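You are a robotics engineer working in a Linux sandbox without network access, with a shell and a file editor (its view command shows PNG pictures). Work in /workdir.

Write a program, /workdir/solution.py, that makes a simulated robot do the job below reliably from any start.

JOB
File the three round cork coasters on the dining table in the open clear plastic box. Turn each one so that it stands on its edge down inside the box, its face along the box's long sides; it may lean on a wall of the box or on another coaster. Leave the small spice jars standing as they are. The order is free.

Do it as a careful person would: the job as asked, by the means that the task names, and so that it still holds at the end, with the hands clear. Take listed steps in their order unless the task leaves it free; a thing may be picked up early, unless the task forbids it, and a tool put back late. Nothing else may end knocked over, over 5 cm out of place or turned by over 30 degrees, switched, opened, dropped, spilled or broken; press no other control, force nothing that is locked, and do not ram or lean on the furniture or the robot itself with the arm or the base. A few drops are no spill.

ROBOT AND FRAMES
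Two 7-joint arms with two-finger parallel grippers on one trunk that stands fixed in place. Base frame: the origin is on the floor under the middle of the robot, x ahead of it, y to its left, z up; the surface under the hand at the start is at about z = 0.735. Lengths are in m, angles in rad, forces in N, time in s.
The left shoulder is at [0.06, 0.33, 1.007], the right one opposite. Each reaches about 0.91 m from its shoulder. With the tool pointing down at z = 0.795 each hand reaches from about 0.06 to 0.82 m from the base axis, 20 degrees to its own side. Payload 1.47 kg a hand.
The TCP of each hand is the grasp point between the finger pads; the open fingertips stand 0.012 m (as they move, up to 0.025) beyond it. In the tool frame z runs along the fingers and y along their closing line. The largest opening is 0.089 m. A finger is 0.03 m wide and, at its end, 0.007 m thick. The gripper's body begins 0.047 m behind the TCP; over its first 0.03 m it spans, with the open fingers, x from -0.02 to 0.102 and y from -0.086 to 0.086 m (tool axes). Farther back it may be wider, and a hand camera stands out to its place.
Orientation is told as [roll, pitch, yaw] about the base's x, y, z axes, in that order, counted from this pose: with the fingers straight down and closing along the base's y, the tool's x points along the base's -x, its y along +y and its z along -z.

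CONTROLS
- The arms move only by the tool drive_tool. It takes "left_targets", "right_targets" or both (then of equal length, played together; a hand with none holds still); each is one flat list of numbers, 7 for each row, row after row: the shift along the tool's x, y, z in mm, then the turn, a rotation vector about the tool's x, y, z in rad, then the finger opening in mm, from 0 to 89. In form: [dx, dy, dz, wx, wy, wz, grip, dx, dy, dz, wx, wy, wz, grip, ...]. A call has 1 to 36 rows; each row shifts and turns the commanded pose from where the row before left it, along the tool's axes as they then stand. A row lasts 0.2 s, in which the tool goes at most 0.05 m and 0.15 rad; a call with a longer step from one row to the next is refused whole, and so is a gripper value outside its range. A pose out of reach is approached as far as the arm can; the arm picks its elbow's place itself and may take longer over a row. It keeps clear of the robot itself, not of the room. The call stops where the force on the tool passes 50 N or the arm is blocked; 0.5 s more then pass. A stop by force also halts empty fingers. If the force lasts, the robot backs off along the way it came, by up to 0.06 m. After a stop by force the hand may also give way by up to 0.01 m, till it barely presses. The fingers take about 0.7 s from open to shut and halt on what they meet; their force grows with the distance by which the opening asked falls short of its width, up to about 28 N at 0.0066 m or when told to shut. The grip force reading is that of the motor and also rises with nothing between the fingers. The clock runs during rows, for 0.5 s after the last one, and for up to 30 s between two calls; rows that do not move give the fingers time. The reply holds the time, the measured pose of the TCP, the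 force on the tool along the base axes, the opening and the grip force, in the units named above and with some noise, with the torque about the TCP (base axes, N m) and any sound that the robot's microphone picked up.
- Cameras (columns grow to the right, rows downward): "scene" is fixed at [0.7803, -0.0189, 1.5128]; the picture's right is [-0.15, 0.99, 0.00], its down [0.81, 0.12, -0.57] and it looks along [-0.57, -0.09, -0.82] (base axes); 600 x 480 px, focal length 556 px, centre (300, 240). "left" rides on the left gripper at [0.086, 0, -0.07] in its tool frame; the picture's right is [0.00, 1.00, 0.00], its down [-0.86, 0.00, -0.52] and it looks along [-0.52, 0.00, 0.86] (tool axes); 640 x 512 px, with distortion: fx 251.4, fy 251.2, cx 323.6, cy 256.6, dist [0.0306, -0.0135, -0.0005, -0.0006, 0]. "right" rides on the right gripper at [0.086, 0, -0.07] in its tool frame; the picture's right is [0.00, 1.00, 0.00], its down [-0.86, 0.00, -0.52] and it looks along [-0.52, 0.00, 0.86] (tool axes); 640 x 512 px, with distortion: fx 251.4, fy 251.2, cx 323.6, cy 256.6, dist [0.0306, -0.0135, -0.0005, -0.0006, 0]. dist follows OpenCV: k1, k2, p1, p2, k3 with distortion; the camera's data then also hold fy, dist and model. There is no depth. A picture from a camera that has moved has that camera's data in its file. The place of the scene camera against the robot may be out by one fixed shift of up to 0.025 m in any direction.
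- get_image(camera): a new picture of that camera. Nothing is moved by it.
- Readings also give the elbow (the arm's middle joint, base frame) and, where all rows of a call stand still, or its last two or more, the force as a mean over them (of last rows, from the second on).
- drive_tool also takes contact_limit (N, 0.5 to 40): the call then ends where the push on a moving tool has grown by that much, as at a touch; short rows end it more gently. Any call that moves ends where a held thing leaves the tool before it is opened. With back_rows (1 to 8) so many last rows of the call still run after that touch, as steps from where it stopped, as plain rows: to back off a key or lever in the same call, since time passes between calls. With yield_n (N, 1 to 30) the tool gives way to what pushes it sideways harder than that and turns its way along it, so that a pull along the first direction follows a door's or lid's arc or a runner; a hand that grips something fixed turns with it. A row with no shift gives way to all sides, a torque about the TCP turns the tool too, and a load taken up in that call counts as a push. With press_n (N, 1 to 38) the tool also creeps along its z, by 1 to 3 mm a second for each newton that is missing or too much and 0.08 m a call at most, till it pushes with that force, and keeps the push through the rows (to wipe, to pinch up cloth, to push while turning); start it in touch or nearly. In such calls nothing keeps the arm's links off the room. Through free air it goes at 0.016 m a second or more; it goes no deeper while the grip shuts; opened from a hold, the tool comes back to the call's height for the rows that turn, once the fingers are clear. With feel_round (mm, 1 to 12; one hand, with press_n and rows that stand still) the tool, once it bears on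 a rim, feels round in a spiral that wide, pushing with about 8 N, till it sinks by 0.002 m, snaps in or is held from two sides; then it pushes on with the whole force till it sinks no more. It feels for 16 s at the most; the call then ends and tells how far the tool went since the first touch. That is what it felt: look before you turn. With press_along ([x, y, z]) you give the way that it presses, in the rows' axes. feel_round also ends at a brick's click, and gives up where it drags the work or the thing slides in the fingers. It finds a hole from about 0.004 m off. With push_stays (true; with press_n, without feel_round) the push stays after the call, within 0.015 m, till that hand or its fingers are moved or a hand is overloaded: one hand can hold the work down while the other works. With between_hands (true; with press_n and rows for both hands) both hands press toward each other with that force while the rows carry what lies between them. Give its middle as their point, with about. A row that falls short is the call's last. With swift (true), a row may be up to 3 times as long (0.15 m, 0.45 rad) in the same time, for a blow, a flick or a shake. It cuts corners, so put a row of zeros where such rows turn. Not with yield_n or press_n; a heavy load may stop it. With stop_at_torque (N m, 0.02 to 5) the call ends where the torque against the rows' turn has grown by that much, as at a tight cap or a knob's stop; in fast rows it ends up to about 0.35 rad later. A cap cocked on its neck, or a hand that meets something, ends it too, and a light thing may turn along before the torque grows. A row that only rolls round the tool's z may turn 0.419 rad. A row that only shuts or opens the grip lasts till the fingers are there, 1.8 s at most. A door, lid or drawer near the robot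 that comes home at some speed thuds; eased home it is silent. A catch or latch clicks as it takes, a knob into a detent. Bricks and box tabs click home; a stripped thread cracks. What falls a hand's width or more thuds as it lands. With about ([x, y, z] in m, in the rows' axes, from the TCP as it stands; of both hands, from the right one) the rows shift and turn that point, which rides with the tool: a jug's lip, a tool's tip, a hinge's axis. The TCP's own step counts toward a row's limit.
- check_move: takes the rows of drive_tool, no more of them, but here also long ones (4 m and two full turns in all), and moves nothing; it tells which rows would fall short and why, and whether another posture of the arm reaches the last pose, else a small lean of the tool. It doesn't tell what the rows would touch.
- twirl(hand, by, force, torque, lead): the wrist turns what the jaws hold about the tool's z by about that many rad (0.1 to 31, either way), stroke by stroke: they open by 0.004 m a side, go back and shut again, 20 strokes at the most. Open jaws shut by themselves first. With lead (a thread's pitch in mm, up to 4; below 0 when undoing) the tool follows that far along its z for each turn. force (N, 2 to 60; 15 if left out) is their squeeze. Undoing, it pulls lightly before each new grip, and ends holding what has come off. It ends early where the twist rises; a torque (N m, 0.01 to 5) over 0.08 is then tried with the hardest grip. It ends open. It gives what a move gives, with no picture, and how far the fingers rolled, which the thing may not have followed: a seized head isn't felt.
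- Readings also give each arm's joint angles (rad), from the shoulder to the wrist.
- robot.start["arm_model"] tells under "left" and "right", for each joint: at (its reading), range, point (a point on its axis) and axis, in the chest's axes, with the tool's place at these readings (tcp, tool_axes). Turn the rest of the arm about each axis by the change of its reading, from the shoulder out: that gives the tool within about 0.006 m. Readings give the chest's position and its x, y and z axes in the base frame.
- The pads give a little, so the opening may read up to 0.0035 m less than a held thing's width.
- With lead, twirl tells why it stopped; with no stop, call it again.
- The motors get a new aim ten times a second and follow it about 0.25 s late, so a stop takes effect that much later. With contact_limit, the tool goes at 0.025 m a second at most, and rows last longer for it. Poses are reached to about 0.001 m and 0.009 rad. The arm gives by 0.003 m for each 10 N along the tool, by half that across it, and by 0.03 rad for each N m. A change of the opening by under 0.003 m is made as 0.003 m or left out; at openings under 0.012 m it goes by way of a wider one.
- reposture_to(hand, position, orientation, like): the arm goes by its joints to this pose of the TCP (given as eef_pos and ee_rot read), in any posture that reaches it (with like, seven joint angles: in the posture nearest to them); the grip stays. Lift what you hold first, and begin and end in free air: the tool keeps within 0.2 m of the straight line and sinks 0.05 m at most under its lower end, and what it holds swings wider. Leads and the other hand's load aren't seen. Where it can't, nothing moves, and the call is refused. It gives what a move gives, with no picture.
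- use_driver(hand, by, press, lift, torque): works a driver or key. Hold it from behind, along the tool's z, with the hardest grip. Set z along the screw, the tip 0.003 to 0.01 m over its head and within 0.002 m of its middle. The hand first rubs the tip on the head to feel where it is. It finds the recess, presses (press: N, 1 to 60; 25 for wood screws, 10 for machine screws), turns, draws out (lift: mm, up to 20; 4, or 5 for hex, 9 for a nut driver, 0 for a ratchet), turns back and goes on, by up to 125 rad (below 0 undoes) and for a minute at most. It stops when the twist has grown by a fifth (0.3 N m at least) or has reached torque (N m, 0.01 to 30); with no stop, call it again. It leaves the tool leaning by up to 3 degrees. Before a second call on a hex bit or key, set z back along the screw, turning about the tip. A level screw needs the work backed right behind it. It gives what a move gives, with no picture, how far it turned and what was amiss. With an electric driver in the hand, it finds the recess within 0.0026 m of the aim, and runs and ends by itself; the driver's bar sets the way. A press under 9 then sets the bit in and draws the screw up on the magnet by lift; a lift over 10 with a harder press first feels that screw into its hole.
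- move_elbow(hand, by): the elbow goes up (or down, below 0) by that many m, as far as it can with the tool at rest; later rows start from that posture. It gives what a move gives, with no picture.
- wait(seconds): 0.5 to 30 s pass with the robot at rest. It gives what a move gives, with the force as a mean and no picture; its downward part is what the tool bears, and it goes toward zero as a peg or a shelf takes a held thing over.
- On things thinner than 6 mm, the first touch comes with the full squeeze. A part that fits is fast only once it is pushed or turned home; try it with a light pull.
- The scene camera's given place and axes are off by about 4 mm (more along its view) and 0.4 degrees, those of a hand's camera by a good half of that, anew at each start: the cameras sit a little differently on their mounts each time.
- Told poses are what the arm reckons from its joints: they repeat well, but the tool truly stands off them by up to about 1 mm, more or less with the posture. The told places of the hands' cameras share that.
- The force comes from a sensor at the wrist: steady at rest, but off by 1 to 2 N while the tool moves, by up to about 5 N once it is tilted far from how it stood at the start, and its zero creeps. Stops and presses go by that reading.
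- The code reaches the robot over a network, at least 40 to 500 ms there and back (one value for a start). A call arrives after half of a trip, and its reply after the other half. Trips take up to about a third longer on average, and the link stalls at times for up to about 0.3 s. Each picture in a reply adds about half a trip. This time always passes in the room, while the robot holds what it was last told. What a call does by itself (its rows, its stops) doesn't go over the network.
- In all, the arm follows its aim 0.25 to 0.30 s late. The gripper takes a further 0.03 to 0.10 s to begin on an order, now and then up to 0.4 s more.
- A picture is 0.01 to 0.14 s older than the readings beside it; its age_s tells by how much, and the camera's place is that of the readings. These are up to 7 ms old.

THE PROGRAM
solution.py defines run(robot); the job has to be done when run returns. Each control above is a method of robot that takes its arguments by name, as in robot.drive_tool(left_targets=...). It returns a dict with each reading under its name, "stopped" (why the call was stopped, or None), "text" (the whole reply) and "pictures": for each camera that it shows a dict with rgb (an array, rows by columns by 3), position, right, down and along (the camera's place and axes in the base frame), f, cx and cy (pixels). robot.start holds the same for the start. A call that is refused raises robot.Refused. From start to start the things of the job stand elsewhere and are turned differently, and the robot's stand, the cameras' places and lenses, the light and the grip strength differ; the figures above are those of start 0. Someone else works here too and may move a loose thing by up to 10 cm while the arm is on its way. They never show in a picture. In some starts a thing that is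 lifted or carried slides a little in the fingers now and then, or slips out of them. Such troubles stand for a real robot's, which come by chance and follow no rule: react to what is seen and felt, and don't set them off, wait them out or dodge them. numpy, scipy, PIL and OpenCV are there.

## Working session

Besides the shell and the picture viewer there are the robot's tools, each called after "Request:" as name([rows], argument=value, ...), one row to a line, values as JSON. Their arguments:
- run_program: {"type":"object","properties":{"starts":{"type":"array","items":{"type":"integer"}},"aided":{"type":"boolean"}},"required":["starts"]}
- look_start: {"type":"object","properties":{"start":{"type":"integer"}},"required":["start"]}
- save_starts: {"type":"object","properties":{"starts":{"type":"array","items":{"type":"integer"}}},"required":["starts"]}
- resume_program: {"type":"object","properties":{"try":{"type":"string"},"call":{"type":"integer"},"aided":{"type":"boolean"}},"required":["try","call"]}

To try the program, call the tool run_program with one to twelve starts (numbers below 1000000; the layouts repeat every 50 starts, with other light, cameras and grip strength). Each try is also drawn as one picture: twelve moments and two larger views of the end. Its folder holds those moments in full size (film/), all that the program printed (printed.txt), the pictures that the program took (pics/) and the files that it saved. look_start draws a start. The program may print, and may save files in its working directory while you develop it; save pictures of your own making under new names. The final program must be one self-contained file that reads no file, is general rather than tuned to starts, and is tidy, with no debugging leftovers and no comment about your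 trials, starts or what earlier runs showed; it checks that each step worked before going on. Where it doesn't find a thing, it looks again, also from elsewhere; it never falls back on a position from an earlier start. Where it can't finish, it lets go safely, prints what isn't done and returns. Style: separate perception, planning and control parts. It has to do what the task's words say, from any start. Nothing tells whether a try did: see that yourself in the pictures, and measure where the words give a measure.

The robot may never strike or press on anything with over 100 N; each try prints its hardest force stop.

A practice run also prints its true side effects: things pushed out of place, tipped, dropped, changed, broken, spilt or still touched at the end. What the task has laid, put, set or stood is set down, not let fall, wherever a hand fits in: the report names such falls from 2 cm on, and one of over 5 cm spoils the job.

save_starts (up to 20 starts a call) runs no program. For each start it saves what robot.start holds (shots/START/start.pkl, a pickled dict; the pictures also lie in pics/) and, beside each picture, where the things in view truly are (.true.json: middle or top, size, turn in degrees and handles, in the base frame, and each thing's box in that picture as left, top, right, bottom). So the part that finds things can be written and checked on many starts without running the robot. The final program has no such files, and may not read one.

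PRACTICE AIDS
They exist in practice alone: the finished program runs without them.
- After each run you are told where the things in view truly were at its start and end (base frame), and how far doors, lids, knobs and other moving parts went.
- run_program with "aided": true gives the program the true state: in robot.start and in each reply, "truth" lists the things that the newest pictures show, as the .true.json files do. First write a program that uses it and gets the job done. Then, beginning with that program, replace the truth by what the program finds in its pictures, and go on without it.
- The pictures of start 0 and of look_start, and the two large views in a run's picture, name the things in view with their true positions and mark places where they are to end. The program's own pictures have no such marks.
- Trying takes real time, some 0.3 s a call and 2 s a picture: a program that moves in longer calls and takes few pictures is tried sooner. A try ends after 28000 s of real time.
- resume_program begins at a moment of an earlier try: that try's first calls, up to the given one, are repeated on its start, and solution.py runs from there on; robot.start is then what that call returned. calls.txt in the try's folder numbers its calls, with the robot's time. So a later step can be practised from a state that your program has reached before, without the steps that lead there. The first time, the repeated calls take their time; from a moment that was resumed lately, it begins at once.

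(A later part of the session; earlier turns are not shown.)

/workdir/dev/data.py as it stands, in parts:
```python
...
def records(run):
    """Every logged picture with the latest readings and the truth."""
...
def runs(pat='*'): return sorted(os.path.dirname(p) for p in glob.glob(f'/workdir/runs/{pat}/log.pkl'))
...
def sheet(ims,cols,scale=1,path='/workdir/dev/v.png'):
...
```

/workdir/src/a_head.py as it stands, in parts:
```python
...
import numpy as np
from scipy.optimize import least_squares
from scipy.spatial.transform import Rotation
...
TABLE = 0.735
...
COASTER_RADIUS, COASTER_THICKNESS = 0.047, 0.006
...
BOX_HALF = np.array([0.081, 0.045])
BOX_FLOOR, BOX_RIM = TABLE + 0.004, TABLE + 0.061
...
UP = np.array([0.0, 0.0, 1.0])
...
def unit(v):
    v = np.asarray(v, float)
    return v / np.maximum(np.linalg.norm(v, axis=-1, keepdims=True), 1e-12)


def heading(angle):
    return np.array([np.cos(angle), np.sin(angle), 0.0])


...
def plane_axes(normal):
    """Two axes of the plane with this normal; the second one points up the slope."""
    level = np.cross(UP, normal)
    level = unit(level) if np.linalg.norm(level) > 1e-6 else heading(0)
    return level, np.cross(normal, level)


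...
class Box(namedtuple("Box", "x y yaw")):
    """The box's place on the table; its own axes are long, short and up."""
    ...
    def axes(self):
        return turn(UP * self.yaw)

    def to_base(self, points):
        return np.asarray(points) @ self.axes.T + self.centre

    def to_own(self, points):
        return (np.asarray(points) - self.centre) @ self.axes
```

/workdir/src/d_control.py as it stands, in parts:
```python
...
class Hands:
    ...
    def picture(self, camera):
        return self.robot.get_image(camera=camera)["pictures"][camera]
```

View /workdir/dev/v.png

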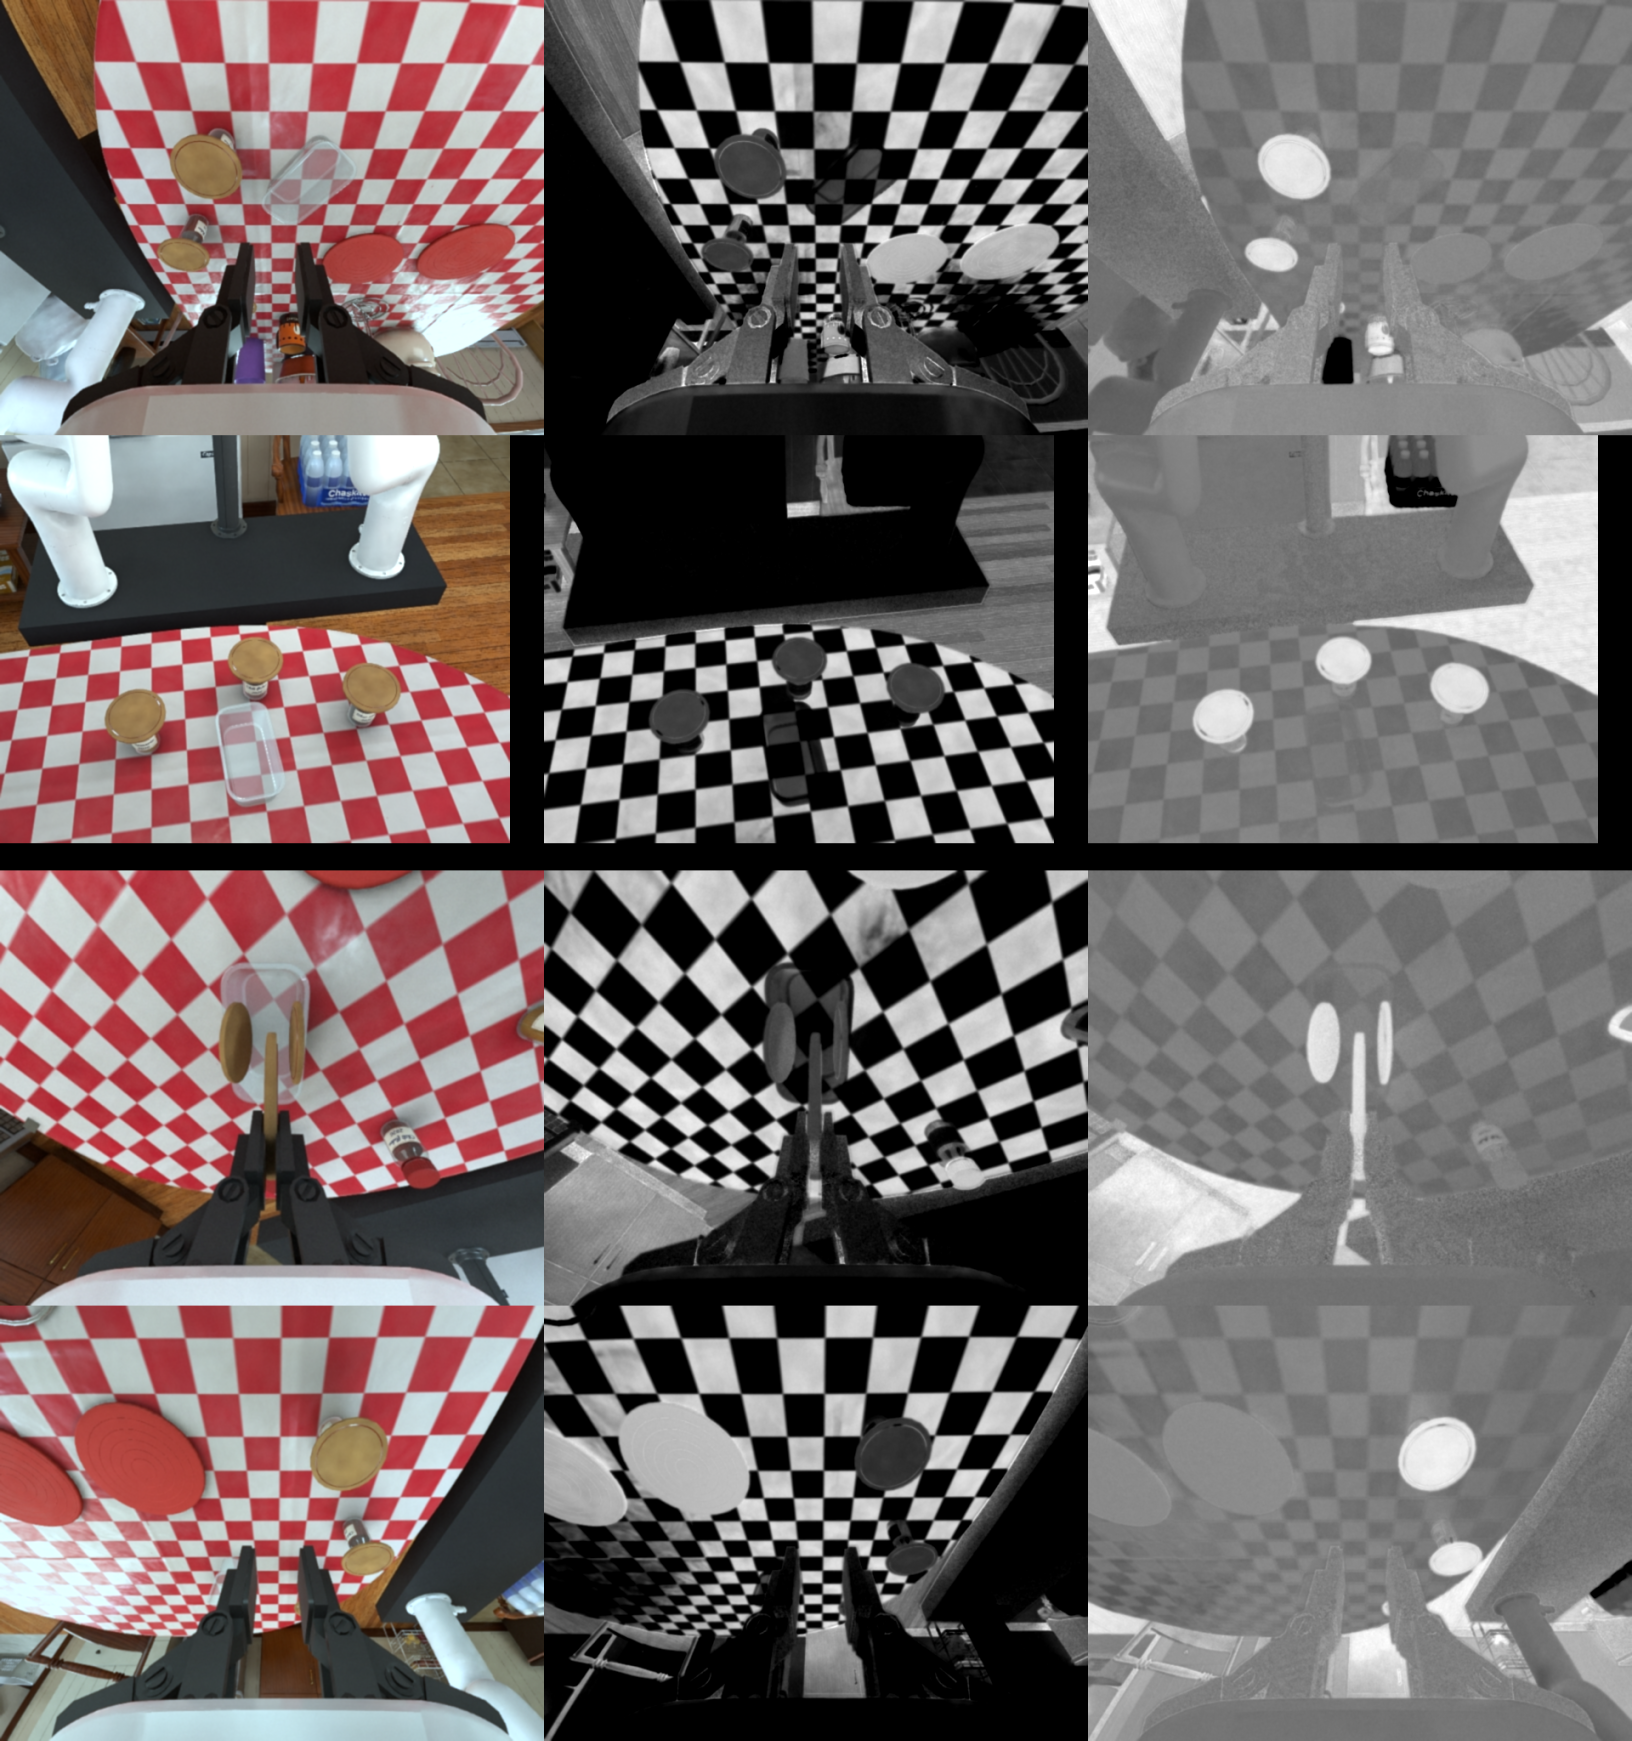

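```bash
cd /workdir && cat > src/b_see.py <<'E'
# ======================================================================================
# Perception: cork is told by its yellowness, the box by how it pales the cloth's red squares
# ======================================================================================

def ramp(value, zero, one):
    return np.clip((value - zero) / (one - zero), 0, 1)


class View:
    """One picture of a hand's camera, freed of distortion and colour cast, as maps of what it shows."""

    def __init__(self, picture):
        self.position = np.array(picture["position"], float)
        self.axes = np.array([picture["right"], picture["down"], picture["along"]], float)
        self.focal = np.array([picture["f"], picture.get("fy", picture["f"])])
        self.middle = np.array([picture["cx"], picture["cy"]])
        lens = np.array([[self.focal[0], 0, self.middle[0]], [0, self.focal[1], self.middle[1]], [0, 0, 1]])
        rgb = cv2.undistort(np.asarray(picture["rgb"], np.float32), lens, np.array(picture.get("dist", [0.0] * 5)))
        rgb = cv2.GaussianBlur(rgb, (0, 0), 0.7)
        r, g, b = np.moveaxis(rgb / self._white(rgb), -1, 0).astype(np.float32)

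        self.redness, self.yellowness = 1 - g / (r + 0.02), (g - b) / (r + 0.1)
        self.lit = ramp(r, 0.15, 0.3)
        self.lit[int(self.middle[1] + 0.65 * self.focal[1]):] = 0      # the gripper's own body
        self.cork = ramp(self.yellowness, 0.09, 0.15) * ramp(self.redness, 0.55, 0.45)
        self.not_cork = (1 - self.cork) * self.lit
        cloth = ramp(self.yellowness, 0.06, 0.03) * ramp(r, 0.3, 0.45) * self.lit
        self.red = ramp(self.redness, 0.45, 0.58) * cloth
        pink = ramp(self.redness, 0.04, 0.09) * ramp(self.redness, 0.50, 0.42) * cloth
        self.pink = cv2.morphologyEx(pink, cv2.MORPH_OPEN, np.ones((3, 3), np.uint8))

    @staticmethod
    def _white(rgb):
        """The colour of the cloth's white squares: the least red of what lies next to red."""
        red = (rgb[..., 0] > 2.2 * rgb[..., 1] + 10) & (rgb[..., 2] > 0.75 * rgb[..., 1])
        beside = rgb[cv2.dilate(red.astype(np.uint8), np.ones((15, 15), np.uint8)) > 0]
        if len(beside) < 500:
            return np.full(3, np.percentile(rgb, 90) + 1)
        bright = beside[beside[:, 1] >= np.percentile(beside[:, 1], 70)]
        greenness = bright[:, 1] / (bright[:, 0] + 1)
        return np.median(bright[greenness >= np.median(greenness)], axis=0) + 1

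    def project(self, points):
        seen = (np.asarray(points) - self.position) @ self.axes.T
        return self.middle + self.focal * seen[..., :2] / np.maximum(seen[..., 2:], 1e-3)

    @staticmethod
    def sample(image, pixels):
        """The map's values at these pixels (..., 2), 0 outside the picture."""
        return map_coordinates(image, [pixels[..., 1], pixels[..., 0]], order=1)

    def at(self, image, points):
        return self.sample(image, self.project(points))


def silhouette(pixels):
    """Which of these points lie on the outline of them all, and the outward normals there."""
    hull = cv2.convexHull(pixels.astype(np.float32))[:, 0].astype(float)
    sides = unit(np.roll(hull, -1, axis=0) - hull)
    normals = np.column_stack([sides[:, 1], -sides[:, 0]])
    beyond = pixels @ normals.T - np.sum(hull * normals, axis=1)
    on = np.flatnonzero(beyond.max(axis=1) > -0.15)
    return on, unit((beyond[on] > -0.3) @ normals)


def cork_edge(view):
    return view.cork, view.not_cork, -view.yellowness


def box_edge(view):
    return view.pink, view.red, view.redness


def find_edges(view, edge, pixels, normals, reach):
    """Along each normal: how far off the nearest clear step from inside to outside is, or nan."""
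    inside, outside, level = edge(view)
    steps = np.arange(-reach - 2.5, reach + 2.6, 0.5)
    line = pixels[:, None] + steps[:, None] * normals[:, None]
    rise = np.maximum(view.sample(level, line[:, 6:-4]) - view.sample(level, line[:, 4:-6]), 0)
    fits = view.sample(inside, line[:, :-10]) * view.sample(outside, line[:, 10:])
    steps = steps[5:-5]
    peak = np.argmax(rise * fits * (1 - 0.5 * abs(steps) / reach), axis=1)
    rows = np.arange(len(pixels))
    weights = rise ** 3 * (abs(steps - steps[peak, None]) <= 1.5) + 1e-12
    clear = (fits[rows, peak] > 0.4) & (rise[rows, peak] > 0.03)
    return np.where(clear, weights @ steps / weights.sum(axis=1), np.nan)


Fit = namedtuple("Fit", "params support doubt")


def fit_outline(views, shape, edge, guess, leeway, reaches=(8, 4, 2, 2)):
    """Move the points shape(params) until their outline lies on the edges in the views.

    leeway is how far each parameter may be expected to stray from the guess. The support is the share of
    the outline that is confirmed in each view, the doubt is what remains open about each parameter.
    """
    guess, leeway = np.array(guess, float), np.array(leeway, float)
    change = np.zeros(len(guess))
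    for reach in reaches:
        points, marks = shape(guess + change * leeway), []
        for view in views:
            pixels = view.project(points)
            on, normals = silhouette(pixels)
            off = find_edges(view, edge, pixels[on], normals, reach)
            found = ~np.isnan(off)
            marks.append((view, on[found], normals[found], np.sum(pixels[on] * normals, axis=1)[found] + off[found], len(on)))

        def misses(trial):
            moved = shape(guess + trial * leeway)
            return [np.sum(view.project(moved[on]) * normals, axis=1) - goal for view, on, normals, goal, _ in marks]

        for _ in range(4):
            miss = np.concatenate(misses(change))
            slopes = np.column_stack([(np.concatenate(misses(change + 0.01 * e)) - miss) / 0.01 for e in np.eye(len(guess))])
            weights = 1 / (1 + (miss / (0.35 * reach)) ** 2) ** 2
            certainty = slopes.T @ (weights[:, None] * slopes) + np.eye(len(guess))
            change = change - np.linalg.solve(certainty, slopes.T @ (weights * miss) + change)
    support = np.array([np.sum(abs(miss) < 1) / max(mark[-1], 1) for miss, mark in zip(misses(change), marks)])
    return Fit(guess + change * leeway, support, leeway * np.sqrt(np.diag(np.linalg.inv(certainty))))


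def rounded_rectangle(half, radius, height):
    """Points round a level rectangle with round corners."""
    straight = np.asarray(half) - radius
    long_side = [(x, half[1]) for x in np.linspace(0, straight[0], 16, endpoint=False)]
    short_side = [(half[0], y) for y in np.linspace(0, straight[1], 6, endpoint=False)]
    corner = [straight + radius * heading(a)[:2] for a in np.linspace(0, np.pi / 2, 9)]
    quarter = np.array(long_side + short_side + corner)
    ring = np.unique(np.vstack([quarter * signs for signs in itertools.product((1, -1), repeat=2)]) + 0.0, axis=0)
    return np.column_stack([ring, np.full(len(ring), height)])


BOX_POINTS = np.vstack([rounded_rectangle(BOX_HALF, 0.022, BOX_RIM - 0.002),
                        rounded_rectangle([0.067, 0.032], 0.014, TABLE + 0.003)])


def fit_box(views, guess, reaches=(8, 4, 2, 2)):
    return fit_outline(views, lambda p: Box(*p).to_base(BOX_POINTS), box_edge, guess, [0.02, 0.02, 0.3], reaches)


def disc_points(disc):
    """Points round both rims of a coaster."""
    angles = np.linspace(0, 2 * np.pi, 48, endpoint=False)
    ring = COASTER_RADIUS * np.column_stack([np.cos(angles), np.sin(angles)]) @ plane_axes(disc.normal)
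    return np.vstack([disc.centre + ring + side * disc.normal * COASTER_THICKNESS / 2 for side in (1, -1)])
E
sed -i 's/^from scipy.optimize import least_squares/from scipy.ndimage import map_coordinates/' src/a_head.py
cat > dev/cache.py <<'E'
exec(open('/workdir/dev/data.py').read())
_c={}
def allrec(kinds,pat='*'):
    for r in runs(pat):
        for d in records(r):
            if d['kind'] in kinds: yield d
def load(): exec(open('/workdir/src/b_see.py').read(),globals())
def draw(d,view,pts,col=(0,255,0),im=None,S=3):
    if im is None:
        K=np.array([[view.focal[0],0,view.middle[0]],[0,view.focal[1],view.middle[1]],[0,0,1]])
        im=cv2.resize(cv2.undistort(d['pic']['rgb'],K,np.array(d['pic'].get('dist',[0.]*5))),None,fx=S,fy=S,interpolation=cv2.INTER_CUBIC)
    px=view.project(pts); on,n=silhouette(px)
    for p in px[on]: cv2.circle(im,tuple(int(round(x)) for x in (p+.5)*S-.5),1,col,-1)
    return im
def crop(im,view,centre,half,S=3):
    c=((view.project(centre)+.5)*S).astype(int); im=np.pad(im,((half,half),(half,half),(0,0))); c=np.clip(c,0,[im.shape[1]-2*half,im.shape[0]-2*half]); return im[c[1]:c[1]+2*half,c[0]:c[0]+2*half]
def wrap(a): return (a+np.pi/2)%np.pi-np.pi/2
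load()
E
python - <<'E'
exec(open('dev/cache.py').read())
ims=[]; import time
for kinds in (('overbox',),('mouth',),('survey',)):
  E=[]
  for d in allrec(kinds):
    t=time.time(); v=View(d['pic']); t1=time.time(); b=d['box']; f=fit_box([v],np.array(b)+[.002,-.002,.03]); e=b.to_own([*f.params[:2],0])*1000
    E.append([e[0],e[1],np.degrees(f.params[2]-b.yaw),f.support[0],*(f.doubt*[1000,1000,57])])
    if len(E)%16==1 and len(ims)<12: ims.append(crop(draw(d,v,Box(*f.params).to_base(BOX_POINTS)),v,b.centre+UP*.78,250))
  E=np.array(E); print(kinds,t1-t,time.time()-t1); print(np.percentile(E,[0,10,50,90,100],axis=0))
sheet(ims,4,.8)
E
```

```text
('overbox',) 0.012682437896728516 0.0048792362213134766
[[-5.634 -4.017 -3.86   0.1    0.186  0.176  0.263]
 [-2.605 -2.569 -0.75   0.152  0.209  0.226  0.309]
 [-0.087 -0.821 -0.035  0.258  0.289  0.327  0.363]
 [ 2.138  1.786  0.801  0.382  0.561  0.541  0.607]
 [ 4.637  3.404  4.101  0.442  1.285  0.88   1.496]]
('mouth',) 0.012601375579833984 0.0046844482421875
[[-3.788 -3.127 -2.062  0.083  0.156  0.169  0.245]
 [-2.806 -2.703 -0.665  0.141  0.184  0.208  0.256]
 [ 0.313 -0.74   0.108  0.204  0.249  0.299  0.319]
 [ 2.475  1.518  1.069  0.308  0.442  0.526  0.548]
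 [ 5.097  2.781  3.867  0.375  0.565  0.774  0.774]]
('survey',) 0.011721611022949219 0.004830121994018555
[[ -7.99  -18.228 -13.304   0.063   0.214   0.358   0.42 ]
 [ -4.052  -4.061  -2.996   0.14    0.369   0.486   0.535]
 [  0.485  -0.223  -0.034   0.248   0.64    0.792   0.85 ]
 [  8.488   4.582   2.097   0.347   1.341   1.415   2.097]
 [ 15.234   5.612  13.275   0.411   5.187   3.164   5.56 ]]
```

View /workdir/dev/v.png

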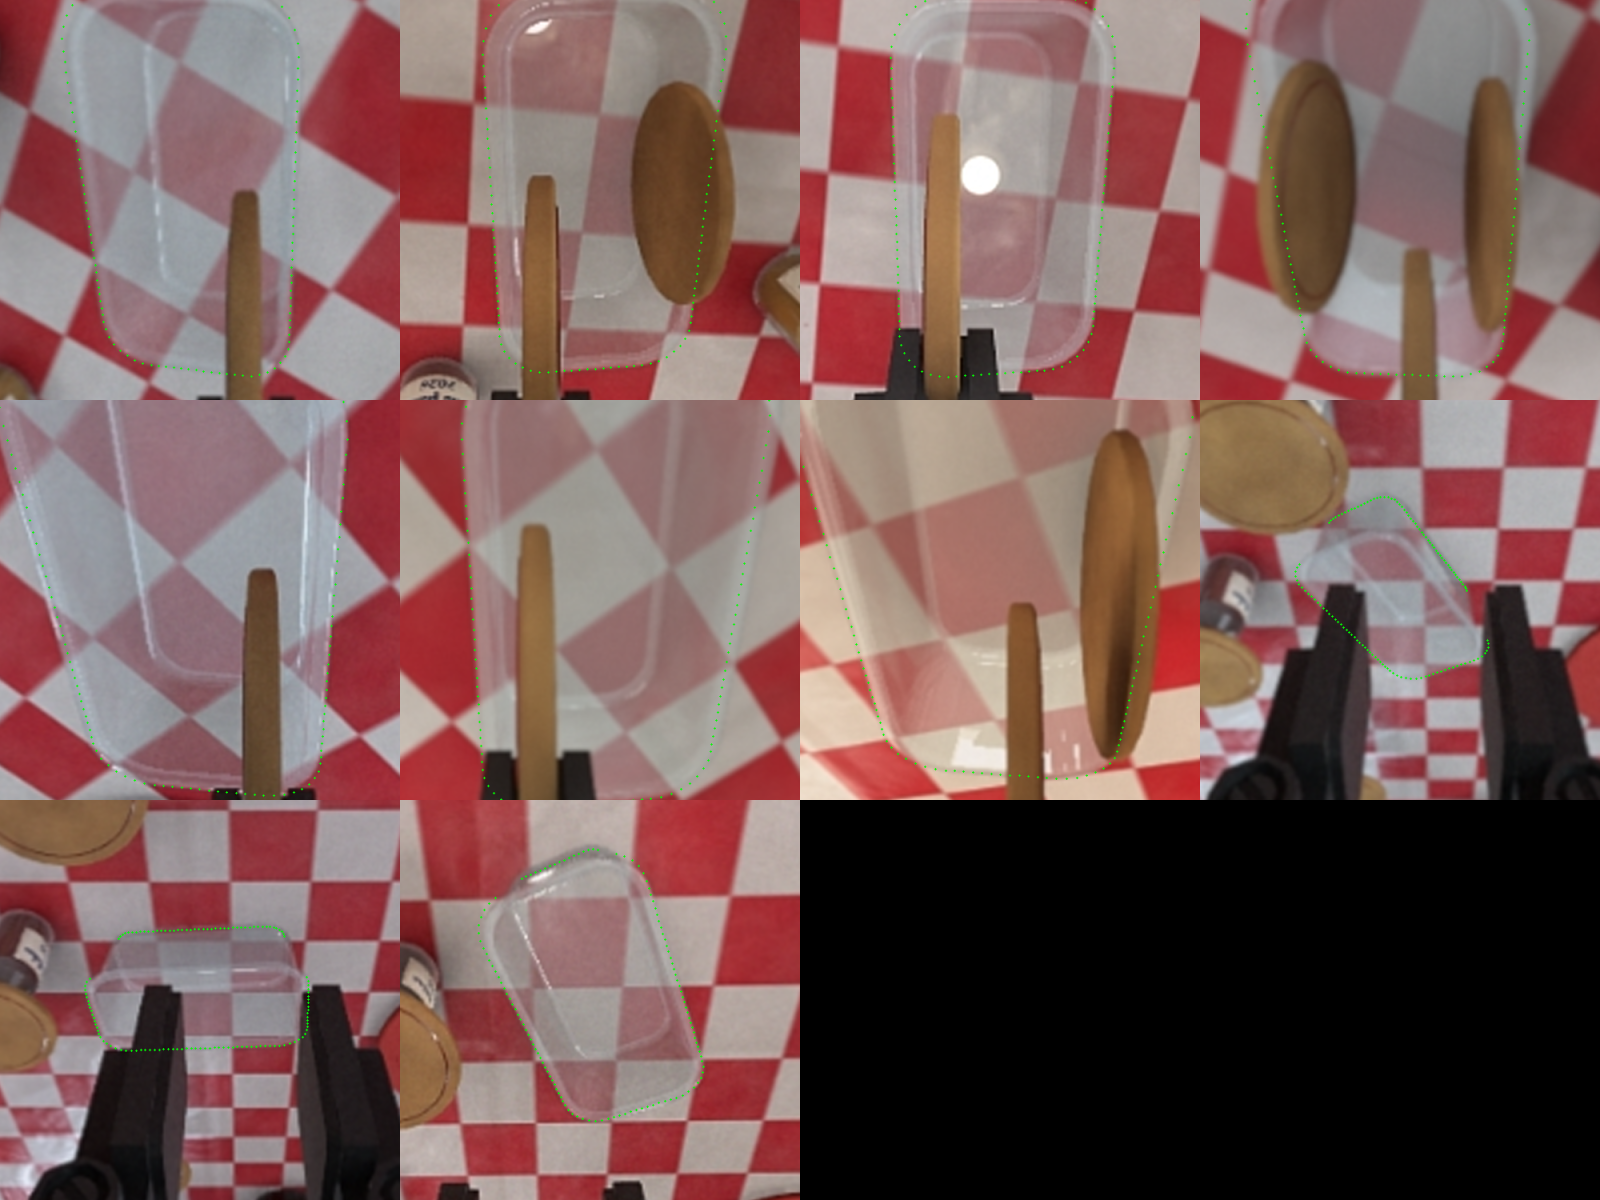

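```bash
cd /workdir; ls; ls src dev; wc -l src/* dev/*.py; cat src/a_head.py; cat src/b_see.py
```

```text
dev
pics
runs
shots
solution.py
src
start0
dev:
aided_job.py
base.py
c_plan_v1.py
cache.py
cam.py
data.py
e.py
exp1.py
exp2.py
exp_place.py
feat.py
hist.py
kin.py
lm.py
logger.py
mont.py
ov0.png
ov1.png
ov2.py
overview.py
p1.txt
p2.txt
plan.txt
plan_test.py
t1.py
t2.py
t3.py
t4.py
t5.py
t6.py
v.png

src:
a_head.py
b_see.py
c_plan.py
d_control.py
   95 src/a_head.py
  146 src/b_see.py
  316 src/c_plan.py
   90 src/d_control.py
   87 dev/aided_job.py
   42 dev/base.py
  276 dev/c_plan_v1.py
   18 dev/cache.py
    7 dev/cam.py
   38 dev/data.py
   20 dev/e.py
   14 dev/exp1.py
   45 dev/exp2.py
   18 dev/exp_place.py
    6 dev/feat.py
   16 dev/hist.py
   27 dev/kin.py
   12 dev/lm.py
   33 dev/logger.py
   14 dev/mont.py
    7 dev/ov2.py
   13 dev/overview.py
   33 dev/plan_test.py
   17 dev/t1.py
   10 dev/t2.py
   17 dev/t3.py
   23 dev/t4.py
   22 dev/t5.py
   15 dev/t6.py
 1477 total
"""File the cork coasters that lie on the spice jars upright in the clear box.

Each coaster is pinched by its faces where it overhangs its jar, turned upright, stood on the
floor of the box by touch and left leaning on a long wall or on the coaster before it.
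Lengths are in metres, angles in radians, places in the robot's base frame.
"""
import itertools
from collections import namedtuple

import cv2
import numpy as np
from scipy.ndimage import map_coordinates
from scipy.spatial.transform import Rotation

# ======================================================================================
# The things, the hand and shared geometry
# ======================================================================================

TABLE = 0.735
COASTERS = 3
COASTER_RADIUS, COASTER_THICKNESS = 0.047, 0.006
JAR_RADIUS, JAR_TOP = 0.023, TABLE + 0.096
BOX_HALF = np.array([0.081, 0.045])
BOX_FLOOR, BOX_RIM = TABLE + 0.004, TABLE + 0.061

HANDS = ("left", "right")
SIDE = {"left": 1, "right": -1}
FULL_OPENING = 0.089
TOOL_DOWN = np.diag([-1.0, 1.0, -1.0])
CAMERA_PLACE = np.array([0.086, 0.0, -0.07])
CAMERA_PITCH = np.radians(31)
UP = np.array([0.0, 0.0, 1.0])

Pose = namedtuple("Pose", "p R")
Disc = namedtuple("Disc", "centre normal")


def unit(v):
    v = np.asarray(v, float)
    return v / np.maximum(np.linalg.norm(v, axis=-1, keepdims=True), 1e-12)


def heading(angle):
    return np.array([np.cos(angle), np.sin(angle), 0.0])


def turn(rotvec):
    return Rotation.from_rotvec(rotvec).as_matrix()


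def frame(z, y):
    """Tool axes with the fingers along z and their closing line as near to y as can be."""
    z = unit(z)
    y = unit(y - z * np.dot(y, z))
    return np.column_stack([np.cross(y, z), y, z])


def shifted(pose, by):
    return Pose(pose.p + by, pose.R)


def plane_axes(normal):
    """Two axes of the plane with this normal; the second one points up the slope."""
    level = np.cross(UP, normal)
    level = unit(level) if np.linalg.norm(level) > 1e-6 else heading(0)
    return level, np.cross(normal, level)


def slope(disc):
    """Angle of the disc against the table: 0 lying, pi/2 standing."""
    return np.arccos(min(1.0, abs(disc.normal[2])))


def flat_distance(a, b):
    return np.linalg.norm((np.asarray(a) - b)[..., :2], axis=-1)


class Box(namedtuple("Box", "x y yaw")):
    """The box's place on the table; its own axes are long, short and up."""

    @property
    def centre(self):
        return np.array([self.x, self.y, 0.0])

    @property
    def axes(self):
        return turn(UP * self.yaw)

    def to_base(self, points):
        return np.asarray(points) @ self.axes.T + self.centre

    def to_own(self, points):
        return (np.asarray(points) - self.centre) @ self.axes


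# ======================================================================================
# Perception: cork is told by its yellowness, the box by how it pales the cloth's red squares
# ======================================================================================

def ramp(value, zero, one):
    return np.clip((value - zero) / (one - zero), 0, 1)


class View:
    """One picture of a hand's camera, freed of distortion and colour cast, as maps of what it shows."""

    def __init__(self, picture):
        self.position = np.array(picture["position"], float)
        self.axes = np.array([picture["right"], picture["down"], picture["along"]], float)
        self.focal = np.array([picture["f"], picture.get("fy", picture["f"])])
        self.middle = np.array([picture["cx"], picture["cy"]])
        lens = np.array([[self.focal[0], 0, self.middle[0]], [0, self.focal[1], self.middle[1]], [0, 0, 1]])
        rgb = cv2.undistort(np.asarray(picture["rgb"], np.float32), lens, np.array(picture.get("dist", [0.0] * 5)))
        rgb = cv2.GaussianBlur(rgb, (0, 0), 0.7)
        r, g, b = np.moveaxis(rgb / self._white(rgb), -1, 0).astype(np.float32)

        self.redness, self.yellowness = 1 - g / (r + 0.02), (g - b) / (r + 0.1)
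        self.lit = ramp(r, 0.15, 0.3)
        self.lit[int(self.middle[1] + 0.65 * self.focal[1]):] = 0      # the gripper's own body
        self.cork = ramp(self.yellowness, 0.09, 0.15) * ramp(self.redness, 0.55, 0.45)
        self.not_cork = (1 - self.cork) * self.lit
        cloth = ramp(self.yellowness, 0.06, 0.03) * ramp(r, 0.3, 0.45) * self.lit
        self.red = ramp(self.redness, 0.45, 0.58) * cloth
        pink = ramp(self.redness, 0.04, 0.09) * ramp(self.redness, 0.50, 0.42) * cloth
        self.pink = cv2.morphologyEx(pink, cv2.MORPH_OPEN, np.ones((3, 3), np.uint8))

    @staticmethod
    def _white(rgb):
        """The colour of the cloth's white squares: the least red of what lies next to red."""
        red = (rgb[..., 0] > 2.2 * rgb[..., 1] + 10) & (rgb[..., 2] > 0.75 * rgb[..., 1])
        beside = rgb[cv2.dilate(red.astype(np.uint8), np.ones((15, 15), np.uint8)) > 0]
        if len(beside) < 500:
            return np.full(3, np.percentile(rgb, 90) + 1)
        bright = beside[beside[:, 1] >= np.percentile(beside[:, 1], 70)]
        greenness = bright[:, 1] / (bright[:, 0] + 1)
        return np.median(bright[greenness >= np.median(greenness)], axis=0) + 1

    def project(self, points):
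        seen = (np.asarray(points) - self.position) @ self.axes.T
        return self.middle + self.focal * seen[..., :2] / np.maximum(seen[..., 2:], 1e-3)

    @staticmethod
    def sample(image, pixels):
        """The map's values at these pixels (..., 2), 0 outside the picture."""
        return map_coordinates(image, [pixels[..., 1], pixels[..., 0]], order=1)

    def at(self, image, points):
        return self.sample(image, self.project(points))


def silhouette(pixels):
    """Which of these points lie on the outline of them all, and the outward normals there."""
    hull = cv2.convexHull(pixels.astype(np.float32))[:, 0].astype(float)
    sides = unit(np.roll(hull, -1, axis=0) - hull)
    normals = np.column_stack([sides[:, 1], -sides[:, 0]])
    beyond = pixels @ normals.T - np.sum(hull * normals, axis=1)
    on = np.flatnonzero(beyond.max(axis=1) > -0.15)
    return on, unit((beyond[on] > -0.3) @ normals)


def cork_edge(view):
    return view.cork, view.not_cork, -view.yellowness


def box_edge(view):
    return view.pink, view.red, view.redness


def find_edges(view, edge, pixels, normals, reach):
    """Along each normal: how far off the nearest clear step from inside to outside is, or nan."""
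    inside, outside, level = edge(view)
    steps = np.arange(-reach - 2.5, reach + 2.6, 0.5)
    line = pixels[:, None] + steps[:, None] * normals[:, None]
    rise = np.maximum(view.sample(level, line[:, 6:-4]) - view.sample(level, line[:, 4:-6]), 0)
    fits = view.sample(inside, line[:, :-10]) * view.sample(outside, line[:, 10:])
    steps = steps[5:-5]
    peak = np.argmax(rise * fits * (1 - 0.5 * abs(steps) / reach), axis=1)
    rows = np.arange(len(pixels))
    weights = rise ** 3 * (abs(steps - steps[peak, None]) <= 1.5) + 1e-12
    clear = (fits[rows, peak] > 0.4) & (rise[rows, peak] > 0.03)
    return np.where(clear, weights @ steps / weights.sum(axis=1), np.nan)


Fit = namedtuple("Fit", "params support doubt")


def fit_outline(views, shape, edge, guess, leeway, reaches=(8, 4, 2, 2)):
    """Move the points shape(params) until their outline lies on the edges in the views.

    leeway is how far each parameter may be expected to stray from the guess. The support is the share of
    the outline that is confirmed in each view, the doubt is what remains open about each parameter.
    """
    guess, leeway = np.array(guess, float), np.array(leeway, float)
    change = np.zeros(len(guess))
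    for reach in reaches:
        points, marks = shape(guess + change * leeway), []
        for view in views:
            pixels = view.project(points)
            on, normals = silhouette(pixels)
            off = find_edges(view, edge, pixels[on], normals, reach)
            found = ~np.isnan(off)
            marks.append((view, on[found], normals[found], np.sum(pixels[on] * normals, axis=1)[found] + off[found], len(on)))

        def misses(trial):
            moved = shape(guess + trial * leeway)
            return [np.sum(view.project(moved[on]) * normals, axis=1) - goal for view, on, normals, goal, _ in marks]

        for _ in range(4):
            miss = np.concatenate(misses(change))
            slopes = np.column_stack([(np.concatenate(misses(change + 0.01 * e)) - miss) / 0.01 for e in np.eye(len(guess))])
            weights = 1 / (1 + (miss / (0.35 * reach)) ** 2) ** 2
            certainty = slopes.T @ (weights[:, None] * slopes) + np.eye(len(guess))
            change = change - np.linalg.solve(certainty, slopes.T @ (weights * miss) + change)
    support = np.array([np.sum(abs(miss) < 1) / max(mark[-1], 1) for miss, mark in zip(misses(change), marks)])
    return Fit(guess + change * leeway, support, leeway * np.sqrt(np.diag(np.linalg.inv(certainty))))


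def rounded_rectangle(half, radius, height):
    """Points round a level rectangle with round corners."""
    straight = np.asarray(half) - radius
    long_side = [(x, half[1]) for x in np.linspace(0, straight[0], 16, endpoint=False)]
    short_side = [(half[0], y) for y in np.linspace(0, straight[1], 6, endpoint=False)]
    corner = [straight + radius * heading(a)[:2] for a in np.linspace(0, np.pi / 2, 9)]
    quarter = np.array(long_side + short_side + corner)
    ring = np.unique(np.vstack([quarter * signs for signs in itertools.product((1, -1), repeat=2)]) + 0.0, axis=0)
    return np.column_stack([ring, np.full(len(ring), height)])


BOX_POINTS = np.vstack([rounded_rectangle(BOX_HALF, 0.022, BOX_RIM - 0.002),
                        rounded_rectangle([0.067, 0.032], 0.014, TABLE + 0.003)])


def fit_box(views, guess, reaches=(8, 4, 2, 2)):
    return fit_outline(views, lambda p: Box(*p).to_base(BOX_POINTS), box_edge, guess, [0.02, 0.02, 0.3], reaches)


def disc_points(disc):
    """Points round both rims of a coaster."""
    angles = np.linspace(0, 2 * np.pi, 48, endpoint=False)
    ring = COASTER_RADIUS * np.column_stack([np.cos(angles), np.sin(angles)]) @ plane_axes(disc.normal)
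    return np.vstack([disc.centre + ring + side * disc.normal * COASTER_THICKNESS / 2 for side in (1, -1)])
```

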